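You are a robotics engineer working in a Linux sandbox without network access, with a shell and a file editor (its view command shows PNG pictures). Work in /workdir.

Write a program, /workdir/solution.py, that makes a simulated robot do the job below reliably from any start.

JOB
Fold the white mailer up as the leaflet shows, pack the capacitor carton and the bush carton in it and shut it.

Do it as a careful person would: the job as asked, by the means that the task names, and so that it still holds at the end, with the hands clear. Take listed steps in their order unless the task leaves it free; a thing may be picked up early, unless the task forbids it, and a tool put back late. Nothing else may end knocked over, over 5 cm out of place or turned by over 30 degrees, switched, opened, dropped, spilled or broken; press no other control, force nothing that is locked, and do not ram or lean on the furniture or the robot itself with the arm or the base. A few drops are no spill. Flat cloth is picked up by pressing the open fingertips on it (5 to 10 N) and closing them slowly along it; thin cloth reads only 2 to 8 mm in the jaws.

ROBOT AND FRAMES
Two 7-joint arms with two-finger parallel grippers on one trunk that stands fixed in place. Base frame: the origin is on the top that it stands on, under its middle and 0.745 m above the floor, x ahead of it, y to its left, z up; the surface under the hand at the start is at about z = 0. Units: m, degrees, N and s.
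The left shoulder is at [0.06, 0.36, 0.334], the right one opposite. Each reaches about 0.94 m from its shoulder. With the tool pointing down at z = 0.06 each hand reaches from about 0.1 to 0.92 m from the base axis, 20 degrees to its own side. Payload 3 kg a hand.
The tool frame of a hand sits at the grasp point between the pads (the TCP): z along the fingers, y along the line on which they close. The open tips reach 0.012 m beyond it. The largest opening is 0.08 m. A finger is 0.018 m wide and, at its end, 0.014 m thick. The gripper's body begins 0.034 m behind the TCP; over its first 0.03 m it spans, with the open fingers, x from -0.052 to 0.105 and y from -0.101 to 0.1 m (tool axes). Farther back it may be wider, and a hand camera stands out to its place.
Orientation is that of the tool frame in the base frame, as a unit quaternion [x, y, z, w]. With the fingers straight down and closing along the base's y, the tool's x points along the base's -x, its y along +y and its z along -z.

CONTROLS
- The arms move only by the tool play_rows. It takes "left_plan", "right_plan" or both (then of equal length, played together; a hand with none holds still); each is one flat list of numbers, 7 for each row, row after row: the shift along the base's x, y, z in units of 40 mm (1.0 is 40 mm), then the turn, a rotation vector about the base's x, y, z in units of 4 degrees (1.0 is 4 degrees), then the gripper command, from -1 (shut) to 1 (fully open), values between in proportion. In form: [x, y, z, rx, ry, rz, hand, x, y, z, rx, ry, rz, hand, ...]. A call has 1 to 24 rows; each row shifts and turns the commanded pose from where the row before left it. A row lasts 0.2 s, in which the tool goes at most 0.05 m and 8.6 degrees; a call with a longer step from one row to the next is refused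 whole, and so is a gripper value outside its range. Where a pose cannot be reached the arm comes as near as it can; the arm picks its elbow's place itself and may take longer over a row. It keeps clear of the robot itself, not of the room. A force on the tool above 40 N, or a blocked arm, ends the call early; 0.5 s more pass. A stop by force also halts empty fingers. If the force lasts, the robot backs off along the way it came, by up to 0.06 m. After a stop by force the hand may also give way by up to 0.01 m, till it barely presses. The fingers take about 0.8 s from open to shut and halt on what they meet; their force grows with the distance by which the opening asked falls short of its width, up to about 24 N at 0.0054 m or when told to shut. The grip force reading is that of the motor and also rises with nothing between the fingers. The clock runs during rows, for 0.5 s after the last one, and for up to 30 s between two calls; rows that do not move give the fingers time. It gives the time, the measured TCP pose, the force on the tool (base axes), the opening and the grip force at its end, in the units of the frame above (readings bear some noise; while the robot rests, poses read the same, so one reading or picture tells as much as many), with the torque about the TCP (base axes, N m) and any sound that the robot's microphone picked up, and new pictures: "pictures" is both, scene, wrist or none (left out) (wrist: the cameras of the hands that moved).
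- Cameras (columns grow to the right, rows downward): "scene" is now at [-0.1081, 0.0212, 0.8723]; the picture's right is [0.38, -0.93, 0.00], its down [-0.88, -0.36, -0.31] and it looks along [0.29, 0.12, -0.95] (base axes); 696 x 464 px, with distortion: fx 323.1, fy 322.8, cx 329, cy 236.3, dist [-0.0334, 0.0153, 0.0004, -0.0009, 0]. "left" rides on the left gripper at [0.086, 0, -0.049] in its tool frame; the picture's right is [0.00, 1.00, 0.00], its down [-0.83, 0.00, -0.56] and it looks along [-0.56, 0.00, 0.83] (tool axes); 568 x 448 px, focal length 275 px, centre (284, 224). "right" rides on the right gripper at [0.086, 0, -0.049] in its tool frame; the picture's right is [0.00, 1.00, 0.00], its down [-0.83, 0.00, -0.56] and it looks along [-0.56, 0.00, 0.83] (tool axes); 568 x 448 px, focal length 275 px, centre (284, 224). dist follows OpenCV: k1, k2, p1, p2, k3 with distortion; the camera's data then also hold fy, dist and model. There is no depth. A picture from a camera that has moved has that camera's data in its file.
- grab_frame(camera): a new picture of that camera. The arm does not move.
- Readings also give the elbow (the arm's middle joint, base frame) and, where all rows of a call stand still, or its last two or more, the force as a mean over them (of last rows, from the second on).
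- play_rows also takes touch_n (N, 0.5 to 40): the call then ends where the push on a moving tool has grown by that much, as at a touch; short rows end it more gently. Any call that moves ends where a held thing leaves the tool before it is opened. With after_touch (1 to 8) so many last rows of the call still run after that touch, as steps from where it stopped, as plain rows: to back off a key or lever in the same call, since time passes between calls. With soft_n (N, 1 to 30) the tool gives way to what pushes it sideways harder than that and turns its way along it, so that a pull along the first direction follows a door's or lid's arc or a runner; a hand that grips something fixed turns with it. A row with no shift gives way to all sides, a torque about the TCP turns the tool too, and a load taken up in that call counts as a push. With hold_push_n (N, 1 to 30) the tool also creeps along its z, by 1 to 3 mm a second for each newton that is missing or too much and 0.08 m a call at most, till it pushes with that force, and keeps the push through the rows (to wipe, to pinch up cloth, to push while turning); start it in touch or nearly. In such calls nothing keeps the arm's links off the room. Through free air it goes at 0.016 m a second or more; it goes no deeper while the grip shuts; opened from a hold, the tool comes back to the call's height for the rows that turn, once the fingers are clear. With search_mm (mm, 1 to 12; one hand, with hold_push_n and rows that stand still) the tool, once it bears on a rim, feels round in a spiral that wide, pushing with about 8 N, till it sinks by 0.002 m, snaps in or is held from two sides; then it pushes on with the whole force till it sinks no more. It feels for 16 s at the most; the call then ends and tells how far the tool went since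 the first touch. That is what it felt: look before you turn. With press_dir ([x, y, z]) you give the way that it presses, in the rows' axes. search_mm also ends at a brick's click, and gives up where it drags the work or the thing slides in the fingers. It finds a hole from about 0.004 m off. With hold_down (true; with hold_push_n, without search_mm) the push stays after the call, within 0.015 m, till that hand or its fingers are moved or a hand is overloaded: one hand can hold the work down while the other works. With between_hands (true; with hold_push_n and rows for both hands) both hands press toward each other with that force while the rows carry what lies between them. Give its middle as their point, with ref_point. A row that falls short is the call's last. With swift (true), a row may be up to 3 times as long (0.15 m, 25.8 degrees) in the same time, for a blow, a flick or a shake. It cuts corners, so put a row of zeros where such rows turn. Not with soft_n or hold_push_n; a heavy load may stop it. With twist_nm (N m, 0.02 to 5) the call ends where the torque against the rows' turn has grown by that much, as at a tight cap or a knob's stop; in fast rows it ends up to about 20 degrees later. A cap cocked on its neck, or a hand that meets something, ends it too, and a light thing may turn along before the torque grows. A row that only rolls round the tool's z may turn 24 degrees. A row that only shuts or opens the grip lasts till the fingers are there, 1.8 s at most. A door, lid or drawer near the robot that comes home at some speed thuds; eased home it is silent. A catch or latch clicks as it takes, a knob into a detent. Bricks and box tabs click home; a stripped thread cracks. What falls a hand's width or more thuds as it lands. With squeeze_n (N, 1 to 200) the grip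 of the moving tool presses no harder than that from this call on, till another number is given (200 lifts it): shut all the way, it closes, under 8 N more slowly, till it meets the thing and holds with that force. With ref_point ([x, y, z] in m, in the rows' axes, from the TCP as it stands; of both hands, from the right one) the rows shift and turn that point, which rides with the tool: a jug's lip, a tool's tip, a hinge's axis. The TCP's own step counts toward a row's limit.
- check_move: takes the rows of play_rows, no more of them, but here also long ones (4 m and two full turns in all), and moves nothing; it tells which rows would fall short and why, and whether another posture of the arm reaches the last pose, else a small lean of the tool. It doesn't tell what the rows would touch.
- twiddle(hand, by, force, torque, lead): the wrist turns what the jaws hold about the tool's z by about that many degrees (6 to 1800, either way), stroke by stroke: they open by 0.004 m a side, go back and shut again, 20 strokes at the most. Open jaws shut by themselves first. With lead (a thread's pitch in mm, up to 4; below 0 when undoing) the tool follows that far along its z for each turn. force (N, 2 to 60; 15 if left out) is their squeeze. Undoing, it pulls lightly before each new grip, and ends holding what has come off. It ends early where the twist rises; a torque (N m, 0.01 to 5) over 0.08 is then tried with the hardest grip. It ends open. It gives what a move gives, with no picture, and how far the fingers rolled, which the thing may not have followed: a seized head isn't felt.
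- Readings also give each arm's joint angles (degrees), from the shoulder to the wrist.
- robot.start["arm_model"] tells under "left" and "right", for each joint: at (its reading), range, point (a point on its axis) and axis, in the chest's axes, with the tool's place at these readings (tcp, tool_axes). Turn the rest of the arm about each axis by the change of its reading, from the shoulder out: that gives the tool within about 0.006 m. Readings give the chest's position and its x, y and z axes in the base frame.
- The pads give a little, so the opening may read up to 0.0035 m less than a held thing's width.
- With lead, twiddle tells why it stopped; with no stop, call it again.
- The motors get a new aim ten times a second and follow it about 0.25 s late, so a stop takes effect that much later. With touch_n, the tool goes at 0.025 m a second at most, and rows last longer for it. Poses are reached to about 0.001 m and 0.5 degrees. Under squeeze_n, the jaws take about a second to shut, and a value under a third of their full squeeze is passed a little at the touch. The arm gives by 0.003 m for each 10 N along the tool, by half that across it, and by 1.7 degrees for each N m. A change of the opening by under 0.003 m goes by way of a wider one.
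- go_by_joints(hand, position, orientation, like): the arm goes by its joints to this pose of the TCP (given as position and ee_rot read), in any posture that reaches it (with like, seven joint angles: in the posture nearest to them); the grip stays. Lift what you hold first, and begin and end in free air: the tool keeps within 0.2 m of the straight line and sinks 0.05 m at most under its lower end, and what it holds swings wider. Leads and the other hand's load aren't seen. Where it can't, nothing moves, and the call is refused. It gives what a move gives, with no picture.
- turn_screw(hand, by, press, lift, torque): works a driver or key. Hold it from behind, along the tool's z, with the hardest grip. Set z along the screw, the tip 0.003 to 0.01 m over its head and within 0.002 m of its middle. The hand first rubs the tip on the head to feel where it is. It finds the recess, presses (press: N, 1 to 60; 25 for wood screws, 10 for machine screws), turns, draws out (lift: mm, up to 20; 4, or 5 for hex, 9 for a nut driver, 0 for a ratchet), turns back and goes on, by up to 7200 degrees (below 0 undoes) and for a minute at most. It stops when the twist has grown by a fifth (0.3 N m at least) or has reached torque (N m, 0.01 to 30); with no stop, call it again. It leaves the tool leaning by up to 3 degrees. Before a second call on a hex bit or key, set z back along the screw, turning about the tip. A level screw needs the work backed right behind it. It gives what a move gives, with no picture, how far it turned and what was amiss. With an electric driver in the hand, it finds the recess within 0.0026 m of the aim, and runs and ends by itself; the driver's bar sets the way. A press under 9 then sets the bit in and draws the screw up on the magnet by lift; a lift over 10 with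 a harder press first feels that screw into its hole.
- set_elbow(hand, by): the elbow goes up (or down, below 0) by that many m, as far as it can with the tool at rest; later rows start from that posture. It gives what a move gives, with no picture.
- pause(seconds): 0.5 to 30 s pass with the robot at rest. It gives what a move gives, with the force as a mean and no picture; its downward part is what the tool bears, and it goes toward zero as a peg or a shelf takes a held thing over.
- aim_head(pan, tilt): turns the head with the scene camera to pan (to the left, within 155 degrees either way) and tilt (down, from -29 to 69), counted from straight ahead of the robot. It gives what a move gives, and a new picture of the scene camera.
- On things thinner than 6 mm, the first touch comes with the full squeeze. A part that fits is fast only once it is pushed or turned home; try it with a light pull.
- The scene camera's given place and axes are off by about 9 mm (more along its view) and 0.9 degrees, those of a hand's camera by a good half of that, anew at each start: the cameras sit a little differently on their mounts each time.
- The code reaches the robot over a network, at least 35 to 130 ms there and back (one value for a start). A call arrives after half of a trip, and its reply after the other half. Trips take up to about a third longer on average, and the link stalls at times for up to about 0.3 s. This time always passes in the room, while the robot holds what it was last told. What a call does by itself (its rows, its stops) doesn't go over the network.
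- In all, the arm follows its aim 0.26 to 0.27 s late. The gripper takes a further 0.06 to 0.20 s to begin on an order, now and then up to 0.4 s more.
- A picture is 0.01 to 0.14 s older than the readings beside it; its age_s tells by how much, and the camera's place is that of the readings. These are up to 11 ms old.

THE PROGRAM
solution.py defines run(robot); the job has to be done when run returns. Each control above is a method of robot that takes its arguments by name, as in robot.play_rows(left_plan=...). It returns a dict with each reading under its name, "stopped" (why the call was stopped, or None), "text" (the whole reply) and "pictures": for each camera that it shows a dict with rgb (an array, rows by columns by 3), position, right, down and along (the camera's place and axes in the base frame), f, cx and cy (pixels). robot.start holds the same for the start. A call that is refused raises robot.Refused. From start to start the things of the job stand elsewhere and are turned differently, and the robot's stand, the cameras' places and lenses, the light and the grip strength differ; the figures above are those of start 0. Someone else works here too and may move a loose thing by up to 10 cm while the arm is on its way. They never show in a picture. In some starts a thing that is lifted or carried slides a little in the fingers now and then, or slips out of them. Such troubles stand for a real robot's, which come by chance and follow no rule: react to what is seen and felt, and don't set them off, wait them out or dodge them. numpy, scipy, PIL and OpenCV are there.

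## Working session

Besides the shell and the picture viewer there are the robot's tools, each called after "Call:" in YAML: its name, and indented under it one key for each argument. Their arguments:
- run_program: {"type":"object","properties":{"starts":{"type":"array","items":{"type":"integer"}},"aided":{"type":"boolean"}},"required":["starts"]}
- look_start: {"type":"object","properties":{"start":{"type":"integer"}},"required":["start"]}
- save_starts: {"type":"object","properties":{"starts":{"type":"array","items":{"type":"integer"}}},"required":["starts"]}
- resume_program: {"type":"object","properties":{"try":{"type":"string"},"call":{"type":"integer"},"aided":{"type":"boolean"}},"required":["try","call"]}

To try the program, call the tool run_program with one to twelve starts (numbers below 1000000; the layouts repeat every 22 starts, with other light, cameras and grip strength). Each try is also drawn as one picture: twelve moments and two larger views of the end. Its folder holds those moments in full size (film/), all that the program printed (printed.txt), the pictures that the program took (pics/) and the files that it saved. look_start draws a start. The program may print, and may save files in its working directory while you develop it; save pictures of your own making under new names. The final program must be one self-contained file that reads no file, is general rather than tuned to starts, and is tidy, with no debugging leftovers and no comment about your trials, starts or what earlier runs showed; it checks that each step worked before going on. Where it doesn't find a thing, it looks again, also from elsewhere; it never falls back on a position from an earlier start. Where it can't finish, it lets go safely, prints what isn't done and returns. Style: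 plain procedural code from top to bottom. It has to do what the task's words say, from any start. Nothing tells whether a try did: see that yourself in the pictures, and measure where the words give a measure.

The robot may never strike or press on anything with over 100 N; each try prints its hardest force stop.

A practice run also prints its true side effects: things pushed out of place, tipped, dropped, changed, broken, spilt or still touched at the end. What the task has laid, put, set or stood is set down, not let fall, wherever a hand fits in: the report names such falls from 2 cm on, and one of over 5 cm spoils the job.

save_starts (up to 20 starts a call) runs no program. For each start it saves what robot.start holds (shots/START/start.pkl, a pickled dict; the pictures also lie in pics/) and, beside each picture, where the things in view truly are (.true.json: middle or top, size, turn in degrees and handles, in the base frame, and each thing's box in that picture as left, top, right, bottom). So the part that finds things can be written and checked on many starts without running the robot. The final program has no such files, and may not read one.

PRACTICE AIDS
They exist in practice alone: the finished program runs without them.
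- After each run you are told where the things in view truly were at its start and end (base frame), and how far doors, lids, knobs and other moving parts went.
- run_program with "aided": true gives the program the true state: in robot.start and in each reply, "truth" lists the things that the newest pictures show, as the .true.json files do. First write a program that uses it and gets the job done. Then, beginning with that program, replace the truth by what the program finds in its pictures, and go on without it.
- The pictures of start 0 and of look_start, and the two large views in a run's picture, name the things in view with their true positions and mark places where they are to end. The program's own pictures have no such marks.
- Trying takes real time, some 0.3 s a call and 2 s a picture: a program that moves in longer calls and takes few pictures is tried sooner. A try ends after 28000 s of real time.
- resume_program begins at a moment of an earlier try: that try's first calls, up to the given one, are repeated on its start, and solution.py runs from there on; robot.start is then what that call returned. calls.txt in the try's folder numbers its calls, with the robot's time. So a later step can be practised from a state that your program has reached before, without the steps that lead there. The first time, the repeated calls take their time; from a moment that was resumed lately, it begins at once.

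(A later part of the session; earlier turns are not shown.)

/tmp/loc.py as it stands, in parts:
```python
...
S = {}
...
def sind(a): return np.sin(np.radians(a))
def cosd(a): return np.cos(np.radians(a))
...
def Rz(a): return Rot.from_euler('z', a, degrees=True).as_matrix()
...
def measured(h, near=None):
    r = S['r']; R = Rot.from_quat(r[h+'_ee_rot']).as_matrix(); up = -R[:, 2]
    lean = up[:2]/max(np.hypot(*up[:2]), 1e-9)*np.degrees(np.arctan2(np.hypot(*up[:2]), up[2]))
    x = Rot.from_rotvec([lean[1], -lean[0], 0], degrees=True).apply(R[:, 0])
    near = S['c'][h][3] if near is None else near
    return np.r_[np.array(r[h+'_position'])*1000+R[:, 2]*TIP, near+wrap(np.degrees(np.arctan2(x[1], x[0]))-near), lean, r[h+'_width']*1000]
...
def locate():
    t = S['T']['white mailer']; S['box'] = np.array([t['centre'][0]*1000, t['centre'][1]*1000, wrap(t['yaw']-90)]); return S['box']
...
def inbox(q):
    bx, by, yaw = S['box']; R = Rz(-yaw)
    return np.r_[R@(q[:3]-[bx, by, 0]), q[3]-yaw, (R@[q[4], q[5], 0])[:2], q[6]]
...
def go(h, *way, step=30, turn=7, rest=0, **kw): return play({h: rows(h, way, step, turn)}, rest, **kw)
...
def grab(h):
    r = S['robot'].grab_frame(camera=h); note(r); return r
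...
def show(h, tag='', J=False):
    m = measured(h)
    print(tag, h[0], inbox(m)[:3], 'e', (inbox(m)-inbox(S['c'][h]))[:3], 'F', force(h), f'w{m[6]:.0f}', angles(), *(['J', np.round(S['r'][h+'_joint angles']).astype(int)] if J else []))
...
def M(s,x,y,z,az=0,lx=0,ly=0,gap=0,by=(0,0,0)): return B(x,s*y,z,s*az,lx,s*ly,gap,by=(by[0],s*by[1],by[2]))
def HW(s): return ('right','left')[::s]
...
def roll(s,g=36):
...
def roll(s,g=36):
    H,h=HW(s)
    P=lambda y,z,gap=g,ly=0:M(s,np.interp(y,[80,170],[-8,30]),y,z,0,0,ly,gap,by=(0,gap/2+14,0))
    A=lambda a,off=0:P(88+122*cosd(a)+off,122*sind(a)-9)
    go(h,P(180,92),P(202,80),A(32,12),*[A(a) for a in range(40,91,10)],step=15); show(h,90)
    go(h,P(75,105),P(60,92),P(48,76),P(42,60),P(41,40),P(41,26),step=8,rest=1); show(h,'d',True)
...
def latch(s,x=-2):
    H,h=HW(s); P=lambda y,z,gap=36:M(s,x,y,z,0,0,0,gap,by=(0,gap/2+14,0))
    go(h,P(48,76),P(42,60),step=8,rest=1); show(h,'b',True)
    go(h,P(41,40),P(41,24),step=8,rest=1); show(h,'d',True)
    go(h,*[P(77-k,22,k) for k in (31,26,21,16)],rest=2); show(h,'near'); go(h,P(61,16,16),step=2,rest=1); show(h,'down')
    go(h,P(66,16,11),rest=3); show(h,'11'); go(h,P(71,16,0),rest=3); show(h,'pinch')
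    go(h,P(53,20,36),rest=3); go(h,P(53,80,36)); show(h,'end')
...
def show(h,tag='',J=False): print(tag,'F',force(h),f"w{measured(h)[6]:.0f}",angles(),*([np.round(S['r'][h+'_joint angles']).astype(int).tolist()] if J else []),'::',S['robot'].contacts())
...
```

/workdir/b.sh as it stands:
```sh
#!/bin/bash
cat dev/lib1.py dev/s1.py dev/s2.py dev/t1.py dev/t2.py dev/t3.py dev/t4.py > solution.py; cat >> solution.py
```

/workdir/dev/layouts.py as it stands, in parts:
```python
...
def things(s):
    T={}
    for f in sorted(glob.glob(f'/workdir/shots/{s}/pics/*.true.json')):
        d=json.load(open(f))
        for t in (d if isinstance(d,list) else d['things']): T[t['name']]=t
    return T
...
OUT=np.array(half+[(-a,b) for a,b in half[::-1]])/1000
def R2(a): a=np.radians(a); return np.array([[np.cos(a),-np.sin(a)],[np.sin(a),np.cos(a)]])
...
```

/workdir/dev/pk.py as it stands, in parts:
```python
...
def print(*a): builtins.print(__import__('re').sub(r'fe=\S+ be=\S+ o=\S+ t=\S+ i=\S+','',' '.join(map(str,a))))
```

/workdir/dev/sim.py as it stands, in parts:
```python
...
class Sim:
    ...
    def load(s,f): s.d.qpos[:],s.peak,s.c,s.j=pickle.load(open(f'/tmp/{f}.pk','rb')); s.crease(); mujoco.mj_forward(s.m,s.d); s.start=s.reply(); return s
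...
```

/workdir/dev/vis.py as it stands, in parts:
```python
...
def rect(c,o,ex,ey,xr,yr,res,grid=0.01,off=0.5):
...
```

```bash
cd /workdir; python3 - <<'E'
import sys,pickle; sys.path.insert(0,'dev')
from layouts import *
for s in range(22):
    T=things(s); st=pickle.load(open(f'shots/{s}/start.pkl','rb'))
    f=lambda n,o=0:(f"({T[n]['centre'][0]*1000:.0f},{T[n]['centre'][1]*1000:.0f},{(T[n].get('yaw') or 0)-o:.0f})" if n in T else '-')
    print(s,'M',f('white mailer',90),'cap',f('capacitor carton'),'bush',f('bush carton'),'ts',f('yellow t-shirt'),'leaf',f('mailer leaflet'),'L',np.round(np.array(st['left_position'])*100).astype(int),'R',np.round(np.array(st['right_position'])*100).astype(int))
print({k:v for k,v in st['pictures']['left'].items() if k!='rgb'})
E
grep -n MOVED runs/078_start0/printed.txt | head; sed -n 1,13p runs/078_start0/printed.txt | cut -c1-150; cat dev/kin.py | cut -c1-200
```

```text
0 M (190,-55,21) cap (35,228,-47) bush (170,215,-129) ts (311,308,0) leaf (495,-199,-80) L [44 35 34] R [49 -1 30]
1 M (283,-330,33) cap (134,-583,-54) bush (171,-707,13) ts (39,-758,0) leaf - L [48 -3 24] R [  7 -78  28]
2 M (250,-258,35) cap (358,-537,131) bush (259,-539,-61) ts (39,-658,0) leaf - L [54 -3 30] R [  7 -78  24]
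3 M (186,-77,72) cap (96,127,58) bush (183,126,136) ts (311,308,0) leaf (519,-118,-93) L [64 26 29] R [ 60 -26  33]
4 M (132,-86,-179) cap (167,244,-69) bush (210,151,-71) ts (311,308,0) leaf (519,-132,-108) L [45 34 32] R [ 51 -12  30]
5 M (169,-24,69) cap (13,199,-82) bush (138,209,47) ts (311,308,0) leaf (483,-140,-103) L [38 41 24] R [48  6 27]
6 M (195,-129,55) cap (130,210,10) bush (24,174,154) ts (311,308,0) leaf (501,-177,-89) L [57 19 28] R [ 49 -23  27]
7 M (199,-273,-10) cap (285,-654,165) bush (132,-670,44) ts (-11,-708,0) leaf - L [53 -3 30] R [  7 -78  31]
8 M (209,-199,10) cap (313,-525,-157) bush (312,-661,-179) ts - leaf - L [64 -6 29] R [ 37 -47  30]
9 M (198,-287,3) cap (329,-519,109) bush (195,-678,-143) ts (39,-658,0) leaf - L [58 -4 24] R [  7 -78  30]
10 M (234,-220,26) cap (280,-698,-171) bush (238,-570,-155) ts - leaf - L [ 52 -10  26] R [ 42 -45  34]
11 M (244,-288,-58) cap (289,-556,143) bush (200,-568,-174) ts (89,-708,0) leaf - L [54 -9 30] R [  7 -78  34]
12 M (208,-271,-25) cap (236,-744,-161) bush (184,-593,-166) ts (-11,-708,0) leaf - L [56 -7 32] R [  7 -78  26]
13 M (221,-276,-29) cap (145,-562,86) bush (279,-517,-139) ts (-11,-708,0) leaf - L [48 -3 27] R [  7 -78  25]
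14 M (283,-330,-7) cap (321,-609,-71) bush (257,-694,-164) ts (39,-758,0) leaf - L [54 -6 30] R [  7 -78  24]
15 M (279,-248,-24) cap (313,-474,36) bush (214,-675,173) ts - leaf - L [57 -5 26] R [ 38 -41  33]
16 M (184,-14,-256) cap (56,179,145) bush (140,196,85) ts (311,308,0) leaf (496,-129,-96) L [35 34 29] R [54  2 27]
17 M (231,-269,29) cap (282,-594,35) bush (251,-683,106) ts (-11,-708,0) leaf - L [55 -9 30] R [  7 -78  34]
18 M (211,-292,-12) cap (172,-611,-172) bush (182,-751,-14) ts (-11,-708,0) leaf - L [48 -1 26] R [  7 -78  26]
19 M (183,-98,42) cap (38,157,-174) bush (143,163,113) ts (311,308,0) leaf (501,-194,-78) L [53 26 25] R [ 52 -17  32]
20 M (292,-315,15) cap (239,-620,-25) bush (384,-581,-111) ts (89,-708,0) leaf - L [ 62 -12  26] R [  7 -78  23]
21 M (212,-83,56) cap (122,206,-121) bush (25,169,49) ts (311,308,0) leaf (537,-131,-100) L [48 33 31] R [ 66 -16  33]
{'position': array([0.3903, 0.3339, 0.3552]), 'right': array([-0.e+00,  1.e+00,  5.e-04]), 'down': array([ 8.261e-01, -2.000e-04,  5.636e-01]), 'along': array([ 5.636e-01,  4.000e-04, -8.261e-01]), 'f': 274.8, 'cx': 284.0, 'cy': 224.0, 'age_s': 0.035}
7:   MOVED mailer leaflet [0.495, -0.199, 0.133] [0.529, -0.197, 0.133]
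down l [-174.3   90.6   25.3] e [ 0.1 -1.5 -1. ] F [-0.5  0.4  0. ] w80 F=75 B=13 lid=-1 |+ |- @[ 291. -108.    2.] 0 tilt 0 J [ 77  22   7 165  11 -2
32 l [-146.9   88.    73.8] e [1.1 0.5 0. ] F [-0.4 -0.2 -0.1] w80 F=75 B=28 lid=2 |+ w=6 |- o=1 @[ 291. -108.    3.] 0 tilt 1 J [ 70  10  10 168   9 
40 l [-122.7   86.9   85.5] e [-0.9 -0.  -1.6] F [-0.4 -0.5 -1.7] w80 F=75 B=35 lid=5 |+ w=5 |- o=2 @[ 291. -108.    5.] 0 tilt 2 J [ 61   8  18 167  
92 l [ -8.7 107.5 118.1] e [-0.2  1.3  1.7] F [-1.6  0.8  0.3] w80 F=75 lid=7 |+ w=6 |- @[ 292. -108.    2.] 0 tilt 0 J [-36  27  75 156 -58  10   2]
grip l [-48.8 106.3 118.1] e [-0.4 -0.2  0.4] F [-1.3  4.6  6.4] w3 F=75 lid=2 |+ |- @[ 292. -108.    2.] 0 tilt 0
away r [ 100.4 -190.7  130.9] e [1.4 1.3 0.9] F [-1.4  0.1 -1.1] w80 B=88 lid=4 |+ |- @[ 296. -109.    2.] 1 tilt 0 J [-13 -14  28 167  16  26   0]
   MOVED mailer leaflet [0.495, -0.199, 0.133] [0.529, -0.197, 0.133]
carried l [-48.7 105.9 186.8] e [-0.3 -0.6 -1. ] F [-1.1  0.8  0.7] w3 B=50 lid=2 |+ fe=1 w=1 |- @[ 215. -110.   36.] -7 tilt 40 J [ 66 -20   6 167  4
134 l [ 31.3 107.2  84. ] e [1.5 0.7 0.2] F [1.3 0.6 4.3] w3 F=75 B=134 lid=2 |+ fe=1 w=1 |- @[ 226. -112.    2.] -7 tilt 0 J [ 55  21 -10 134  52  65
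open l [-43.4 105.6 116.3] e [ 0.9 -0.9 -1.3] F [0.2 0.2 0.7] w80 F=75 B=78 lid=1 |+ fe=1 o=1 |- @[248. -84.   2.] -2 tilt 0 J [ 71  -5   3 164  76  1
free l [ 40.2 150.1 140.2] e [0.2 0.1 0.2] F [0.2 0.5 0.3] w80 F=75 lid=1 |+ fe=1 o=1 |- @[248. -84.   2.] -2 tilt 0 J [ 51 -10   1 162   0  28 -68]
took r [ 53.1 -68.8  26.2] e [ 0.2 -0.8  0.7] F [-0.1 -0.4  1.8] w3 F=89 B=75 |+ fe=1 |- @[248. -86.   2.] -2 tilt 0 J [  6  14  25 170 -13  -7 -45]
behind l [-47.2 100.1  26.2] e [ 0.2  0.2 -0.5] F [1.  0.7 0.7] w80 F=88 B=74 |+ fe=1 |- @[250. -75.   2.] 0 tilt 0 J [  6  29  38 164 -29 -12 -52]
import numpy as np, pickle
from scipy.spatial.transform import Rotation as Rot
AM = pickle.load(open('/workdir/shots/0/start.pkl','rb'))['arm_model']
CH = np.array([0,0,0.334])
def rodr(a,t):
    K=np.array([[0,-a[2],a[1]],[a[2],0,-a[0]],[-a[1],a[0],0]]); return np.eye(3)+np.sin(t)*K+(1-np.cos(t))*K@K
MOD={h:dict(at=np.radians(m['at']),rng=np.radians(m['range']),pt=np.array(m['point'])+CH,ax=np.array(m['axis'])/np.linalg.norm(m['axis'],axis=1)[:,None],tcp=np.array(m['tcp'])+CH,R=np.array(m['tool_ax
def fk(h,q):
    m=MOD[h]; R=np.eye(3); t=np.zeros(3); P=[];A=[]
    for i in range(7):
        p=R@m['pt'][i]+t; a=R@m['ax'][i]; P.append(p); A.append(a)
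        Q=rodr(a,q[i]-m['at'][i]); R=Q@R; t=Q@(t-p)+p
    return R@m['tcp']+t,R@m['R'],np.array(P),np.array(A)
def ik(h,p,R,q0,w=None,it=60,pull=0.0,pref=None):
    m=MOD[h]; q=np.radians(np.array(q0,float)); w=np.ones(7) if w is None else np.array(w,float)
    for k in range(it):
        p1,R1,P,A=fk(h,q); e=np.r_[p-p1,0.3*Rot.from_matrix(R@R1.T).as_rotvec()]
        if np.linalg.norm(e)<2e-5 and (pull==0 or k>it*0.6): break
        J=np.vstack([np.cross(A,p1-P).T,0.3*A.T])*w
        Ji=J.T@np.linalg.inv(J@J.T+1e-5*np.eye(6)); d=Ji@e
        if pull and k<it*0.6: d+=(np.eye(7)-Ji@J)@(pull*(np.radians(pref)-q))
        d*=w; d*=min(1,0.3/np.abs(d).max())
        q=np.clip(q+d,m['rng'][:,0],m['rng'][:,1])
    return np.degrees(q),np.linalg.norm(e),P
def unit(v):
    v = np.asarray(v, float); return v/np.linalg.norm(v)
def frame(z, x):
    z = unit(z); x = np.asarray(x, float); x = unit(x - z*(x@z)); return np.column_stack([x, np.cross(z, x), z])
def rot(axis, deg): return rodr(unit(axis),np.radians(deg))
```

```bash
cd /workdir; python3 - <<'E'
import sys,pickle; sys.path.insert(0,'dev')
from layouts import *
import vis
tiles=[]
for s in range(22):
    c=vis.load(f'shots/{s}/pics/000_scene.png')
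    im=vis.rect(c,(0,0,0),(0,-1,0),(1,0,0),(-.3,.55),(-.2,.5),.0033,grid=0)[...,::-1].copy()
    px=lambda P:np.round(np.stack([(.3-np.array(P)[...,1])/.0033,(.5-np.array(P)[...,0])/.0033],-1)).astype(np.int32)
    cv2.polylines(im,[px(np.array([.192,-.112])+OUT@R2(90).T)],True,(0,0,255)); cv2.putText(im,str(s),(3,15),0,0.5,(255,0,0),2); cv2.circle(im,tuple(px((0,0)).tolist()),3,(0,255,0),-1)
    tiles.append(im)
tiles+=[tiles[0]*0]*2
cv2.imwrite('/tmp/m.png',np.vstack([np.hstack(tiles[i:i+6]) for i in range(0,24,6)]))
E
grep -h -m2 "would" runs/094*/printed.txt runs/095*/printed.txt runs/096*/printed.txt | cut -c1-400 | head -5
```

```text
left (35, 228, 133) 0 9 left hand would fall short: row 1 (row 1: joint 4 at its end (1 is at the shoulder); short by 0.337 m and 30.0 degrees; no clear posture reaches the last pose from here)
left (35, 228, 133) 0 100 left hand would fall short: row 1 (row 1: joint 2, 4 at its end (1 is at the shoulder); short by 0.282 m and 28.0 degrees; no clear posture reaches the last pose from here)
```

View /tmp/m.png

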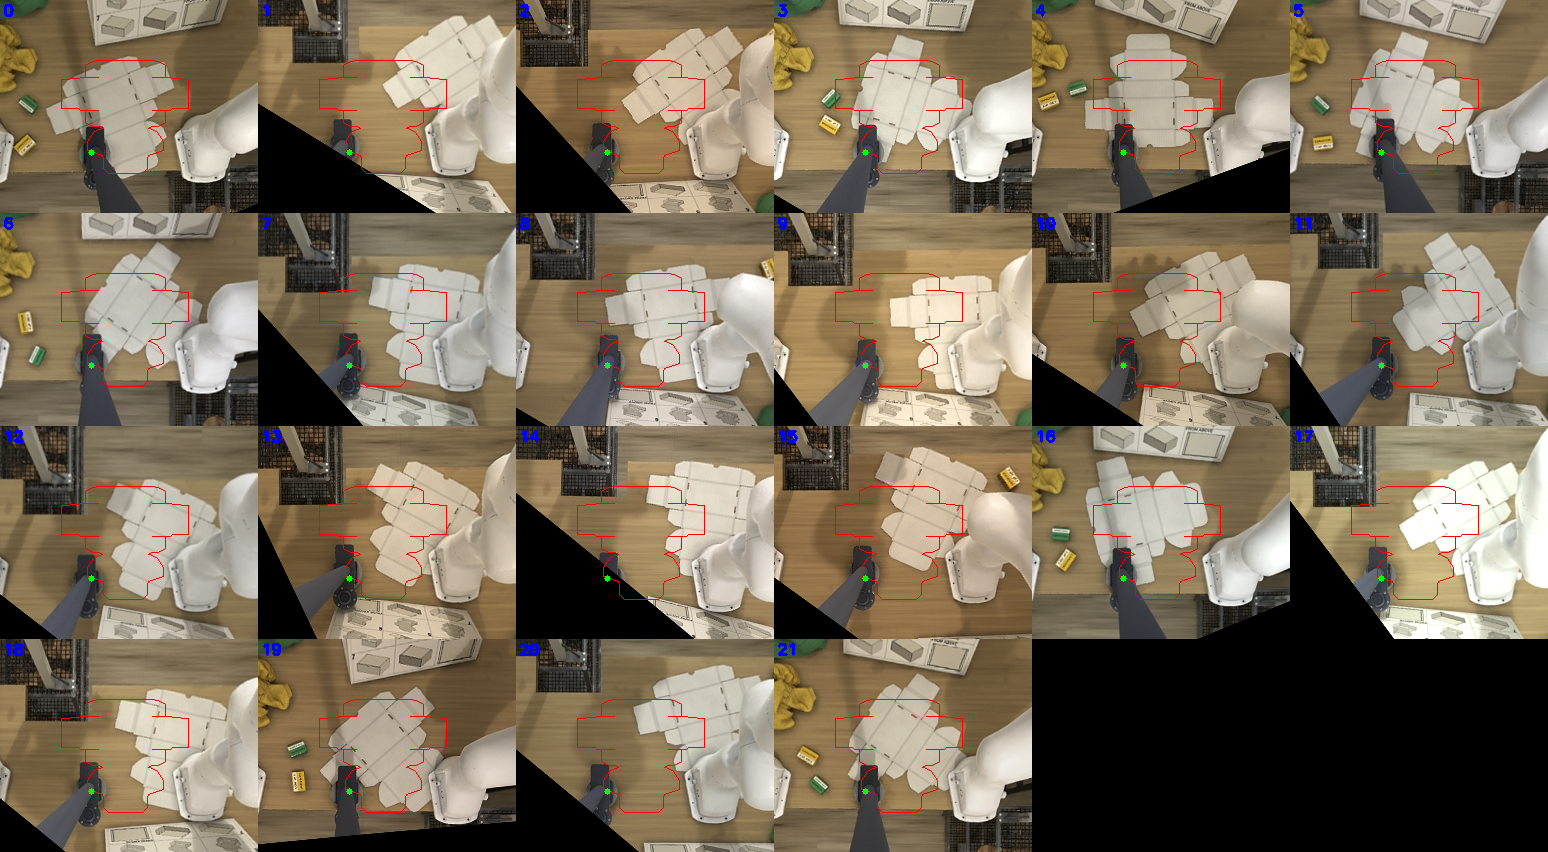

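```bash
cd /workdir; for n in 089 090; do echo == $n; grep -v MOVED runs/${n}_start0/printed.txt | sed 's/|+ fe=89 be=89 o=90 t=78 i=101//' | cut -c1-190 | head -8; sed -n '/^def main/,$p' runs/${n}_start0/solution.py | cut -c1-260; done; sed -n '/^def main/,$p' runs/102_start0/solution.py | cut -c1-300;  sed -n '/^def main/,$p' runs/085_start0/solution.py | cut -c1-300; grep -h -m1 "left the tool" runs/084*/texts.txt | cut -c1-300; grep -h -m1 "heard" runs/089*/texts.txt
```

```text
== 089
side l [ 0.2 86.  19.1] e [0.2 1.  1.1] F [-0.1 -0.2  0.3] w9 F=87 B=82 |- fe=71 be=62 @[225.  11.   2.] 12 tilt 0 J [  60   12    0  170   -3   -2 -105]
   !! ['heard: click, click']
45 l [  0.   21.2 138.6] e [ 0.  -0.1  1.9] F [0.4 1.3 2.6] w11 F=86 B=82 |- fe=70 be=62 o=20 @[232. -26.  72.] 12 tilt 37 J [ 74  15  -6 129  -6  80 -97]
80 l [  0.3 -76.5 176.9] e [ 0.3 -0.   1.4] F [2.  2.4 7. ] w19 F=86 B=82 |- fe=72 be=64 o=24 w=-1 @[ 250. -108.   97.] 12 tilt 51 J [ 41  62  45  73 -26 139 -73]
down l [ 0.1 84.8 19.6] e [ 0.1 -0.2  1.6] F [1.7 0.4 6. ] w9 F=86 B=82 |- fe=78 be=73 o=34 @[225.  10.   2.] 12 tilt 0 J [ -4  22  45 161 -80  16 -49]
took l [53.7 63.8 25. ] e [-0.1 -0.2 -0.5] F [-0.1  0.2  3.4] w3 F=86 B=82 |- fe=78 be=72 o=32 @[225.   9.   2.] 12 tilt 0 J [ 24  16  19 164 -29  -1  -8]
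90 r [   1.9 -118.5  113.7] e [ 1.1 -0.1  0.4] F [ 0.2 -1.   0.6] w32 F=86 B=82 |- fe=88 be=88 o=83 t=11 i=5 @[224.  10.   2.] 12 tilt 0 J [  42  -13   14  171    7   22 -143]
a r [ -0.6 -94.7  94.4] e [ 1.4 -0.7  0.4] F [0.  0.1 2.8] w36 F=86 |- fe=90 be=90 o=90 t=26 i=13 @[224.  10.   2.] 12 tilt 0 J [  42   -6   16  168    5   17 -140]
def main():
    S['gy']=-64; S['c']['right'][6]=80; s=-1; H,h=HW(s); fly(h,[250,-620,220,-120,0,0,0],0)
    go(H,fgrip(s,30),rest=1); go(H,fgrip(s,30,r=75)); glide(H,sgrip(1,36,75),swing=0); go(H,sgrip(1,36),step=15); go(H,sgrip(1),rest=3); show(H,'side',True); tip(s)
    go(H,sgrip(1,36),rest=1); go(H,sgrip(1,36,80)); locate(); take(s)
    fly(h,M(s,30,185,120,0,0,-8,0)); roll(s); latch(-1); grab('right')
== 090
up l [ 53.7 -28.3 259.1] e [-0.   0.8 -0.5] F [-0.3  0.6 -0.7] w2 F=82 B=82 |- fe=70 be=62 o=1 @[195.  92. 190.] 0 tilt 58 J [  3  -2  63 132 -16  99 -19]
0.3 l [ 52.7 -52.  231.6] e [-1.   0.   0.4] F [0.  0.7 1.1] w2 F=82 B=82 |- fe=70 be=61 o=18 @[194.  79. 161.] -1 tilt 67 J [ 11  22  60 123 -26 111  -2]
0.6 l [ 54.3 -75.8 204.5] e [0.6 0.2 0.9] F [0.2 1.1 4. ] w2 F=83 B=82 |- fe=70 be=62 o=22 @[195.  66. 136.] -3 tilt 76 J [ 23  36  51 113 -29 120   6]
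1 l [  53.  -108.3  156.4] e [-0.7 -0.2  1.6] F [1.2 1.4 5.8] w5 F=81 B=81 |- fe=85 be=85 o=72 t=24 @[188.  49. 110.] -68 tilt 86 J [ 36  52  42  98 -31 130  10]
held l [  53.  -108.3  156.4] e [-0.7 -0.2  1.6] F [1.2 1.4 5.8] w5 F=81 B=81 |- fe=85 be=85 o=72 t=24 @[188.  49. 110.] -68 tilt 86
down l [53.1 63.2 27.1] e [-0.7 -0.8  1.6] F [-0.4  0.2 -0.6] w3 F=86 B=82 |- fe=77 be=71 o=31 t=24 @[222.  19.   4.] 12 tilt 1 J [  4  20  32 160 -62   5  18]
def main():
    S['gy']=-64; S['c']['right'][6]=80; s=-1; H,h=HW(s); fly(h,[250,-620,220,-120,0,0,0],0)
    stand(s,(195,130))
def main():
    S['gy']=-64; S['c']['right'][6]=36; h='right'
    glide('right',[330,-170,130,-40,0,0,80],[370,-330,150,-130,0,0,80]); go('left',fgrip(-1,24),rest=1); go('left',wg(-1,24)); go('left',wg(-1),rest=3); carry('left',lambda:wg(-1),[(240,-55,-50)])
    go('left',wg(-1,30),rest=1); go('left',wg(-1,30,r=80)); glide('left',[330,-50,180,40,0,0,80],[430,260,330,90,0,0,80],swing=0); show('left','park',True)
    grab('scene'); locate(); glide(h,[350,-120,200,-80,0,0,80],[330,130,200,-60,0,0,80],[170,215,100,-39,0,0,80])
    P=lambda z,g=80,c=(170,215),az=-39:[*c,z,az,0,0,g]
    go(h,P(8),step=20); go(h,P(8,0),rest=3,squeeze_n=12); go(h,P(30,0),P(30,0,(170,160),-125),P(10,0,(170,160),-125)); go(h,P(10,80,(170,160),-125),rest=2); go(h,P(40,80,(170,160),-125),P(40,80,(170,160),-35),P(8,80,(170,160),-35)); go(h,P(8,0,(170,160),-35),rest=3); go(h,P(100,0,(190,180),-35)); y=
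    glide(h,[330,130,200,-45,0,0,0],B(70,y,170,0)); Z=lambda x,z,g=0:hop(h,B(x,y,z,0,gap=g),heeled(h,B(x,y,z,0),-55)); Z(20,100); grab(h); locate(); show(h,'above',True)
    Z(6,75); Z(6,45); Z(6,18); show(h,'in',True); go(h,B(6,y,18,0,gap=47),rest=3); show(h,'let'); Z(6,45,47); Z(6,75,47); Z(30,100,47); grab(h); print(thing('bush carton'))
    glide(h,[350,-280,150,-100,0,0,80]); tail()
def main():
    S['c']['left'][6]=36; S['box']=np.array([108,-15,0.]); W=lambda:M(1,-2,85,80,0,0,0,36)
    duo({'right':lambda:fgrip(1,out=0),'left':W},(225,-30,0),8); show('left','out',True)
    glide('left',[270,110,140,60,0,0,50],swing=0); carry('right',lambda:fgrip(1,out=0),[(225,12,12)])
    go('right',fgrip(1,30,out=0),rest=2); go('right',fgrip(1,30,r=80,out=0)); glide('right',[290,-150,130,-40,0,0,80],swing=0); show('right','free',True); locate()
    S['gy']=-64; take(-1); bear(-1); fear(-1); strip(-1); roll(-1); latch(-1); grab('right')
stopped in row 4 (left hand): the held thing left the tool; the commanded pose is now the measured one
heard: click, click
```

```bash
cd /workdir; ./b.sh <<'E'
def main():
    s=-1; H,h=HW(s); S['gy']=-64; S['c'][h][6]=80; grab('scene'); locate()
    P=lambda y,z,gap=80,ly=4:M(s,30,y,z,0,0,ly,gap,by=(0,-40,0))
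    go(H,S['c'][H]-[0,0,1,0,0,0,0])
    go(h,P(220,40),P(220,6)); go(h,P(220,1.2),step=1.2,rest=1); show(h,'by',True)
    go(h,P(205,1.2),step=1.5,touch_n=2); show(h,'touch'); y=abs(inbox(S['c'][h])[1])+40; print(y)
    A=lambda a,d=0:P(88+(y-88-d)*cosd(a),1.2+(y-88-d)*sind(a))
    d=[float(v) for v in Rz(S['box'][2])@[0,-s,0]]
    go(h,A(0),A(0),A(0),A(0),*[A(a) for a in (.5,1,2,3,4,5,6,7,8,9,10)],hold_push_n=4.5,press_dir=d); show(h,10,True); print(S['r']['text'][:600]); grab(h); show(h,'seen')
E
```

```text
(no output)
```

Call:
resume_program:
  try: "085_start0"
  call: 175
  aided: true

```text
start 0: the program ran to its end; ended at 372 s after 8 calls; force stops 0; side effects: spares mailer front is still touched; spares mailer left inner is still touched; picture: runs/104_start0/film.png
truly, at the start (base frame, m): white mailer middle [0.19, -0.055, 0.002], turned 111.0 degrees; capacitor carton middle [0.035, 0.228, 0.009], turned -47.0 degrees; white mailer inside top [0.187, -0.057, 0.003], turned 111.0 degrees; bush carton middle [0.17, 0.215, 0.009], turned -129.0 degrees; mailer leaflet middle [0.495, -0.199, 0.133], turned -80.0 degrees; yellow t-shirt middle [0.311, 0.308, 0.032], its own corners (two of the hem, then the upper outer ends) [[0.29, 0.365, 0.001], [0.337, 0.315, 0.001], [0.301, 0.202, 0.004], [0.275, 0.28, 0.001]], the middle of its top edge [0.278, 0.293, 0.059], 18% lying open; switch base leaflet middle [0.579, 0.662, 0.468], turned -90.0 degrees; green shorts middle [0.601, 0.264, 0.031], its own corners (two of the hem, then the upper outer ends) [[0.638, 0.233, 0.001], [0.675, 0.33, 0.002], [0.484, 0.33, 0.002], [0.559, 0.211, 0.002]], the middle of its top edge [0.5, 0.178, 0.001], 22% lying open; white mailer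 left front ear middle [0.304, -0.127, 0.002], turned to -0.0 degrees (shut 90.0, open 0.0); white mailer front wall middle [0.267, -0.026, 0.002], turned to 0.0 degrees (shut 90.0, open 0.0); white mailer right front ear middle [0.227, 0.075, 0.002], turned to -0.0 degrees (shut 90.0, open 0.0); white mailer left outer wall middle [0.233, -0.165, 0.002], turned to -0.0 degrees (shut 90.0, open 0.0); white mailer left wall top middle [0.245, -0.196, 0.002], turned to 0.0 degrees (shut 90.0, open 0.0); white mailer left inner wall middle [0.256, -0.226, 0.002], turned to 0.0 degrees (shut 90.0, open 0.0)
truly, at the end (base frame, m): white mailer middle [0.225, 0.011, 0.002], turned 102.0 degrees; capacitor carton middle [0.035, 0.228, 0.009], turned -47.0 degrees; white mailer inside top [0.221, 0.01, 0.003], turned 102.0 degrees; bush carton middle [0.17, 0.215, 0.009], turned -129.0 degrees; white mailer right front ear middle [0.238, 0.101, 0.031], turned to 89.4 degrees (shut 90.0, open 0.0); white mailer left inner wall middle [0.263, -0.166, 0.018], turned to 4.5 degrees (shut 90.0, open 0.0); white mailer left wall top middle [0.257, -0.136, 0.009], turned to 5.0 degrees (shut 90.0, open 0.0); white mailer right inner wall middle [0.208, 0.091, 0.033], turned to 101.2 degrees (shut 90.0, open 0.0); white mailer right outer wall middle [0.206, 0.097, 0.031], turned to 89.6 degrees (shut 90.0, open 0.0); white mailer right wall top middle [0.207, 0.094, 0.061], turned to 78.0 degrees (shut 90.0, open 0.0); white mailer front wall middle [0.278, 0.022, 0.031], turned to 86.7 degrees (shut 90.0, open 0.0); white mailer left outer wall middle [0.25, -0.104, 0.005], turned to 6.6 degrees (shut 90.0, open 0.0); white mailer left front ear middle [0.276, -0.073, 0.031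], turned to 70.7 degrees (shut 90.0, open 0.0); white mailer left back ear middle [0.21, -0.09, 0.032], turned to 61.9 degrees (shut 90.0, open 0.0); white mailer back wall middle [0.17, -0.001, 0.031], turned to 82.3 degrees (shut 90.0, open 0.0); white mailer left lid wing middle [0.179, -0.1, 0.111], turned to -1.4 degrees (shut 90.0, open 0.0)
truly, parts that move: white mailer left front ear turns from 90 (shut) to 0 (open) degrees: -0 at the start, -0 to 71.7 on the way, 70.7 at the end; white mailer front wall turns from 90 (shut) to 0 (open) degrees: 0 at the start, 0 to 86.7 on the way, 86.7 at the end; white mailer right front ear turns from 90 (shut) to 0 (open) degrees: -0 at the start, -0 to 89.4 on the way, 89.4 at the end; white mailer left outer wall turns from 90 (shut) to 0 (open) degrees: -0 at the start, -0 to 6.6 on the way, 6.6 at the end; white mailer left wall top turns from 90 (shut) to 0 (open) degrees: 0 at the start, 0 to 5 on the way, 5 at the end; white mailer left inner wall turns from 90 (shut) to 0 (open) degrees: 0 at the start, 0 to 4.5 on the way, 4.5 at the end; white mailer right inner wall turns from 90 (shut) to 0 (open) degrees: 101.2 at the start, 101.2 to 101.2 on the way, 101.2 at the end; white mailer right outer wall turns from 90 (shut) to 0 (open) degrees: 89.6 at the start, 89.6 to 89.6 on the way, 89.6 at the end
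by r [  29.1 -180.3    4.9] e [-0.9 -0.2  0.9] F [0.7 0.3 0.2] w80 F=87 B=82 @[225.  10.   2.] 12 tilt 0 J [  24   18   16  169   10   -8 -163]
touch r [  29.6 -173.3    5.4] e [0. 0. 0.] F [-0.8  0.1 -0.6] w80 F=87 B=82 @[225.  11.   2.] 12 tilt 0
213.26181180180717
10 r [  30.8 -170.3   25.7] e [ 0.8  1.1 -0. ] F [ 0.3 -2.7 -0.4] w80 F=87 B=82 w=-1 @[225.  11.   2.] 12 tilt 0 J [  24   12   19  170   10   -3 -160]
time_s: 371.9
left_position: [0.2646, 0.0858, 0.0375]
left_ee_rot: [0.627, 0.777, -0.049, 0.016]
left_ft_force: [-1.2, 4.0, 3.7]
left_wrist_torque: [-0.11, 0.01, 0.04]
left_width: 0.0025
left_finger_force: 24.1
left_joint angles: [22.9, 15.6, 19.0, 164.1, -29.2, -1.1, -7.5]
left_elbow: [0.1972, 0.2738, 0.6155]
right_position: [0.2907, -0.151, 0.038]
right_ee_rot: [0.994, 0.103, -0.004, -0.032]
right_ft_force: [0.9, -2.6, -0.4]
right_wrist_torque: [-0.03, -0.01, -0.02]
right_width: 0.0799
right_finger_force: 0.0
right_joint angles: [23.6, 11.8, 18.6, 169.8, 10.1, -2.8, -160.2]
right_elbow: [0.1
seen r [  30.8 -170.3   25.7] e [ 0.8  1.1 -0. ] F [ 0.3 -2.7 -0.4] w80 F=87 B=82 w=-1 @[225.  11.   2.] 12 tilt 0
```

```bash
cd /workdir; ./b.sh <<'E'
NAMES=[('F','front wall'),('B','back wall'),('fe','left front ear'),('be','left back ear'),('o','left outer wall'),('t','left wall top'),('i','left inner wall')]
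def main():
    s=-1; H,h=HW(s); S['gy']=-64; S['c'][h][6]=80; grab('scene'); locate()
    P=lambda y,z,gap=80,ly=4:M(s,30,y,z,0,0,ly,gap,by=(0,-gap/2,0))
    go(H,S['c'][H]-[0,0,1,0,0,0,0])
    go(h,P(220,40),P(220,6)); go(h,P(220,1.2),step=1.2,rest=1)
    go(h,P(205,1.2),step=1.5,touch_n=2); y=abs(inbox(S['c'][h])[1])+40; print(y)
    A=lambda a,d=0,dz=0,gap=80:P(88+(y-88-d)*cosd(a),1.2+(y-88-d)*sind(a)-dz,gap)
    d=[float(v) for v in Rz(S['box'][2])@[0,-s,0]]
    go(h,*[A(0)]*6,*[A(a,a/8) for a in (.5,1,2,3,4,5,6,7,8,9,10,12,14,16,18,20,22,24)],hold_push_n=4.5,press_dir=d); show(h,24,True)
    S['c'][h][:6]=measured(h)[:6]
    go(h,A(30,7,3),A(40,7,8),step=6,rest=1); show(h,40,True)
    go(h,A(52,7,12),A(62,7,14,66),A(72,6,14,50),A(84,6,14,36),step=10,rest=1); show(h,84,True)
    go(h,*[A(a,2,14,36) for a in (70,55,40)],A(36,-5,10,36),A(36,-10,-25,36),step=20); show(h,'rest')
    roll(s); latch(s)
E
```

```text
(no output)
```

Call:
resume_program:
  try: "085_start0"
  call: 175
  aided: true

```text
start 0: the program ran to its end; ended at 399 s after 20 calls; force stops 0; side effects: spares mailer front is still touched; picture: runs/105_start0/film.png
truly, at the start (base frame, m): white mailer middle [0.19, -0.055, 0.002], turned 111.0 degrees; capacitor carton middle [0.035, 0.228, 0.009], turned -47.0 degrees; white mailer inside top [0.187, -0.057, 0.003], turned 111.0 degrees; bush carton middle [0.17, 0.215, 0.009], turned -129.0 degrees; mailer leaflet middle [0.495, -0.199, 0.133], turned -80.0 degrees; yellow t-shirt middle [0.311, 0.308, 0.032], its own corners (two of the hem, then the upper outer ends) [[0.29, 0.365, 0.001], [0.337, 0.315, 0.001], [0.301, 0.202, 0.004], [0.275, 0.28, 0.001]], the middle of its top edge [0.278, 0.293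, 0.059], 18% lying open; switch base leaflet middle [0.579, 0.662, 0.468], turned -90.0 degrees; green shorts middle [0.601, 0.264, 0.031], its own corners (two of the hem, then the upper outer ends) [[0.638, 0.233, 0.001], [0.675, 0.33, 0.002], [0.484, 0.33, 0.002], [0.559, 0.211, 0.002]], the middle of its top edge [0.5, 0.178, 0.001], 22% lying open; white mailer left front ear middle [0.304, -0.127, 0.002], turned to -0.0 degrees (shut 90.0, open 0.0); white mailer front wall middle [0.267, -0.026, 0.002], turned to 0.0 degrees (shut 90.0, open 0.0); white mailer right front ear middle [0.227, 0.075, 0.002], turned to -0.0 degrees (shut 90.0, open 0.0); white mailer left outer wall middle [0.233, -0.165, 0.002], turned to -0.0 degrees (shut 90.0, open 0.0); white mailer left wall top middle [0.245, -0.196, 0.002], turned to 0.0 degrees (shut 90.0, open 0.0); white mailer left inner wall middle [0.256, -0.226, 0.002], turned to 0.0 degrees (shut 90.0, open 0.0)
truly, at the end (base frame, m): white mailer middle [0.225, 0.01, 0.002], turned 102.0 degrees; capacitor carton middle [0.035, 0.228, 0.009], turned -47.0 degrees; white mailer inside top [0.221, 0.01, 0.003], turned 102.0 degrees; bush carton middle [0.17, 0.215, 0.009], turned -129.0 degrees; white mailer right front ear middle [0.238, 0.1, 0.031], turned to 89.4 degrees (shut 90.0, open 0.0); white mailer right inner wall middle [0.208, 0.09, 0.033], turned to 101.1 degrees (shut 90.0, open 0.0); white mailer right outer wall middle [0.207, 0.097, 0.031], turned to 89.6 degrees (shut 90.0, open 0.0); white mailer right wall top middle [0.207, 0.094, 0.061], turned to 78.0 degrees (shut 90.0, open 0.0); white mailer front wall middle [0.278, 0.022, 0.031], turned to 86.6 degrees (shut 90.0, open 0.0); white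 mailer left back ear middle [0.209, -0.092, 0.032], turned to 58.4 degrees (shut 90.0, open 0.0); white mailer left front ear middle [0.276, -0.073, 0.031], turned to 70.6 degrees (shut 90.0, open 0.0); white mailer left lid wing middle [0.178, -0.1, 0.111], turned to -1.3 degrees (shut 90.0, open 0.0); white mailer right back ear middle [0.175, 0.087, 0.032], turned to 89.4 degrees (shut 90.0, open 0.0); white mailer left outer wall middle [0.25, -0.105, 0.003], turned to 2.0 degrees (shut 90.0, open 0.0); white mailer left wall top middle [0.256, -0.137, 0.005], turned to 20.4 degrees (shut 90.0, open 0.0); white mailer lid middle [0.158, -0.004, 0.11], turned to -1.2 degrees (shut 90.0, open 0.0)
truly, parts that move: white mailer left front ear turns from 90 (shut) to 0 (open) degrees: -0 at the start, -0 to 71.7 on the way, 70.6 at the end; white mailer front wall turns from 90 (shut) to 0 (open) degrees: 0 at the start, 0 to 86.7 on the way, 86.6 at the end; white mailer right front ear turns from 90 (shut) to 0 (open) degrees: -0 at the start, -0 to 89.4 on the way, 89.4 at the end; white mailer left outer wall turns from 90 (shut) to 0 (open) degrees: -0 at the start, -0 to 14.4 on the way, 2 at the end; white mailer left wall top turns from 90 (shut) to 0 (open) degrees: 0 at the start, 0 to 35.5 on the way, 20.4 at the end; white mailer left inner wall turns from 90 (shut) to 0 (open) degrees: 0 at the start, 0 to 15 on the way, 0.6 at the end; white mailer right inner wall turns from 90 (shut) to 0 (open) degrees: 101.2 at the start, 101.1 to 101.2 on the way, 101.1 at the end; white mailer right outer wall turns from 90 (shut) to 0 (open) degrees: 89.6 at the start, 89.6 to 89.6 on the way, 89.6 at the end
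213.26181180180717
24 r [  30.8 -162.2   53.2] e [ 0.8 -2.5 -0.5] F [ 0.7 -0.6 -0.9] w80 F=87 B=82 fe=71 be=62 o=14 t=10 i=9 @[225.  10.   2.] 12 tilt 0 J [  14    4   31  171   15    4 -162]
40 r [  28.7 -138.2   72.6] e [-1.3  0.5  0.6] F [ 0.5 -2.1  1.4] w80 F=87 B=82 fe=71 be=62 o=12 t=36 i=15 @[225.  11.   2.] 12 tilt 0 J [  16    0   35  169   20    9 -161]
84 r [ 29.  -80.7 107.9] e [-1.   1.8  0.9] F [-0.5  0.1 -0.1] w36 F=87 B=82 fe=71 be=62 o=2 t=20 @[225.  10.   2.] 12 tilt 0 J [  19   -6   39  164   20   19 -153]
rest r [  29.6 -178.7  107.7] e [-0.4  0.8  0.8] F [ 0.8  0.3 -0.3] w36 F=87 B=82 fe=71 be=62 o=2 t=20 @[225.  10.   2.] 12 tilt 0
90 r [   2.1 -119.   114.1] e [ 1.3 -0.6  0.8] F [ 0.3  0.4 -0.3] w33 F=87 B=82 fe=71 be=62 o=2 t=20 @[225.  10.   2.] 12 tilt 0 J [  16  -16   46  170   27   24 -157]
a r [ -1.8 -92.4  94.3] e [0.2 1.6 0.3] F [ 0.8  0.  -0.1] w36 F=87 fe=71 be=62 o=2 t=20 @[225.  10.   2.] 12 tilt 0 J [  11   -8   51  167   20   18 -149]
b r [ -1.8 -72.3  60.1] e [0.2 1.7 0.1] F [-1.  -0.4 -0.2] w36 F=87 B=82 fe=71 be=62 o=2 t=20 @[225.  10.   2.] 12 tilt 0 J [   6    8   46  164  -27   12 -114]
d r [ -3.3 -73.3  24.2] e [-1.3 -0.3  0.2] F [ 0.5  0.1 -0.7] w36 F=87 B=82 fe=71 be=62 o=2 t=20 @[225.  10.   2.] 12 tilt 0 J [ 22  17  25 159 -51   9 -96]
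near r [ -3.  -82.1  22.6] e [-1.   0.9  0.6] F [-0.1 -0.2 -0.1] w16 F=87 B=82 fe=71 be=62 o=2 t=20 @[225.  10.   2.] 12 tilt 0
down r [ -3.3 -82.3  16.2] e [-1.3  0.7  0.2] F [ 0.   0.  -0.2] w16 F=87 B=82 fe=71 be=62 o=2 t=20 @[225.  10.   2.] 12 tilt 0
11 r [ -2.6 -84.2  15.3] e [-0.6  1.3 -0.7] F [-0.1 -0.1  0. ] w11 F=87 B=82 fe=71 be=62 o=2 t=20 @[225.  10.   2.] 12 tilt 0
pinch r [ -2.8 -84.5  15.8] e [-0.8  0.5 -0.2] F [ 0.1  0.  -0.2] w0 F=87 B=82 fe=71 be=62 o=2 t=20 @[225.  10.   2.] 12 tilt 0
end r [ -1.9 -85.9  79.4] e [ 0.1 -0.9 -0.6] F [ 0.7  0.1 -0.4] w36 F=87 B=82 fe=71 be=58 o=2 t=20 @[225.  10.   2.] 12 tilt 0
```

```bash
cd /workdir; cat >> dev/t4.py <<'E'
def strip(s):
    H,h=HW(s)
    P=lambda y,z,gap=80,ly=4:M(s,30,y,z,0,0,ly,gap,by=(0,-gap/2,0))
    go(H,S['c'][H]-[0,0,1,0,0,0,0])
    go(h,P(220,40),P(220,6)); go(h,P(220,0.3),step=1.2,rest=1); show(h,'by')
    go(h,P(205,0.3),step=1.5,touch_n=2.5); y=abs(inbox(S['c'][h])[1])+40; show(h,y)
    A=lambda a,r,dz=0,gap=80:P(88+r*cosd(a),1+r*sind(a)-dz,gap)
    d=[float(v) for v in Rz(S['box'][2])@[0,-s,0]]
    go(h,*[A(a,y-88-a/8) for a in (0,0,0,0,0,0,.5,1,2,3,4,5,6,7,8,9,10,12,14,16,18,20,22,24)],hold_push_n=5.5,press_dir=d); show(h,24,True)
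    S['c'][h][:6]=measured(h)[:6]
    go(h,P(188,56),P(176,62),P(162,64),step=5,rest=1); show(h,'curl',True)
    go(h,P(176,62),P(195,50),P(214,35),P(214,12),step=10,rest=1); show(h,'low')
    go(h,P(203,14),A(24,117,18),A(40,114,16),step=6,rest=1); show(h,40,True)
    go(h,A(52,113,15),A(62,113,15,66),A(75,113,14,50),A(90,113,13,36),step=10,rest=1); show(h,90,True)
    go(h,*[A(a,116,14,36) for a in (75,60,45)],A(38,128,10,36),A(38,132,-25,36),step=20); show(h,'rest')
def roll(s):
    H,h=HW(s)
    def P(y,z):
        k=np.interp(y,[80,170],[0,1]); gap=36*(1-k); return M(s,-2+32*k,y,z,0,0,-6*k,gap,by=(0,gap/2+14,0))
    A=lambda a,off=0:P(88+116*cosd(a)+off,116*sind(a)-10)
    go(h,P(175,106),P(198,92),A(36,14),rest=2); go(h,*[A(a) for a in range(40,91,10)],step=15); show(h,90,True)
    go(h,P(75,102),P(62,94),step=8); show(h,'a',True)
E
./b.sh <<'E'
NAMES=[('F','front wall'),('B','back wall'),('fe','left front ear'),('be','left back ear'),('o','left outer wall'),('t','left wall top'),('i','left inner wall')]
def main():
    s=-1; H,h=HW(s); S['gy']=-64; S['c'][h][6]=80; locate()
    strip(s); roll(s); latch(s)
E
```

```text
(no output)
```

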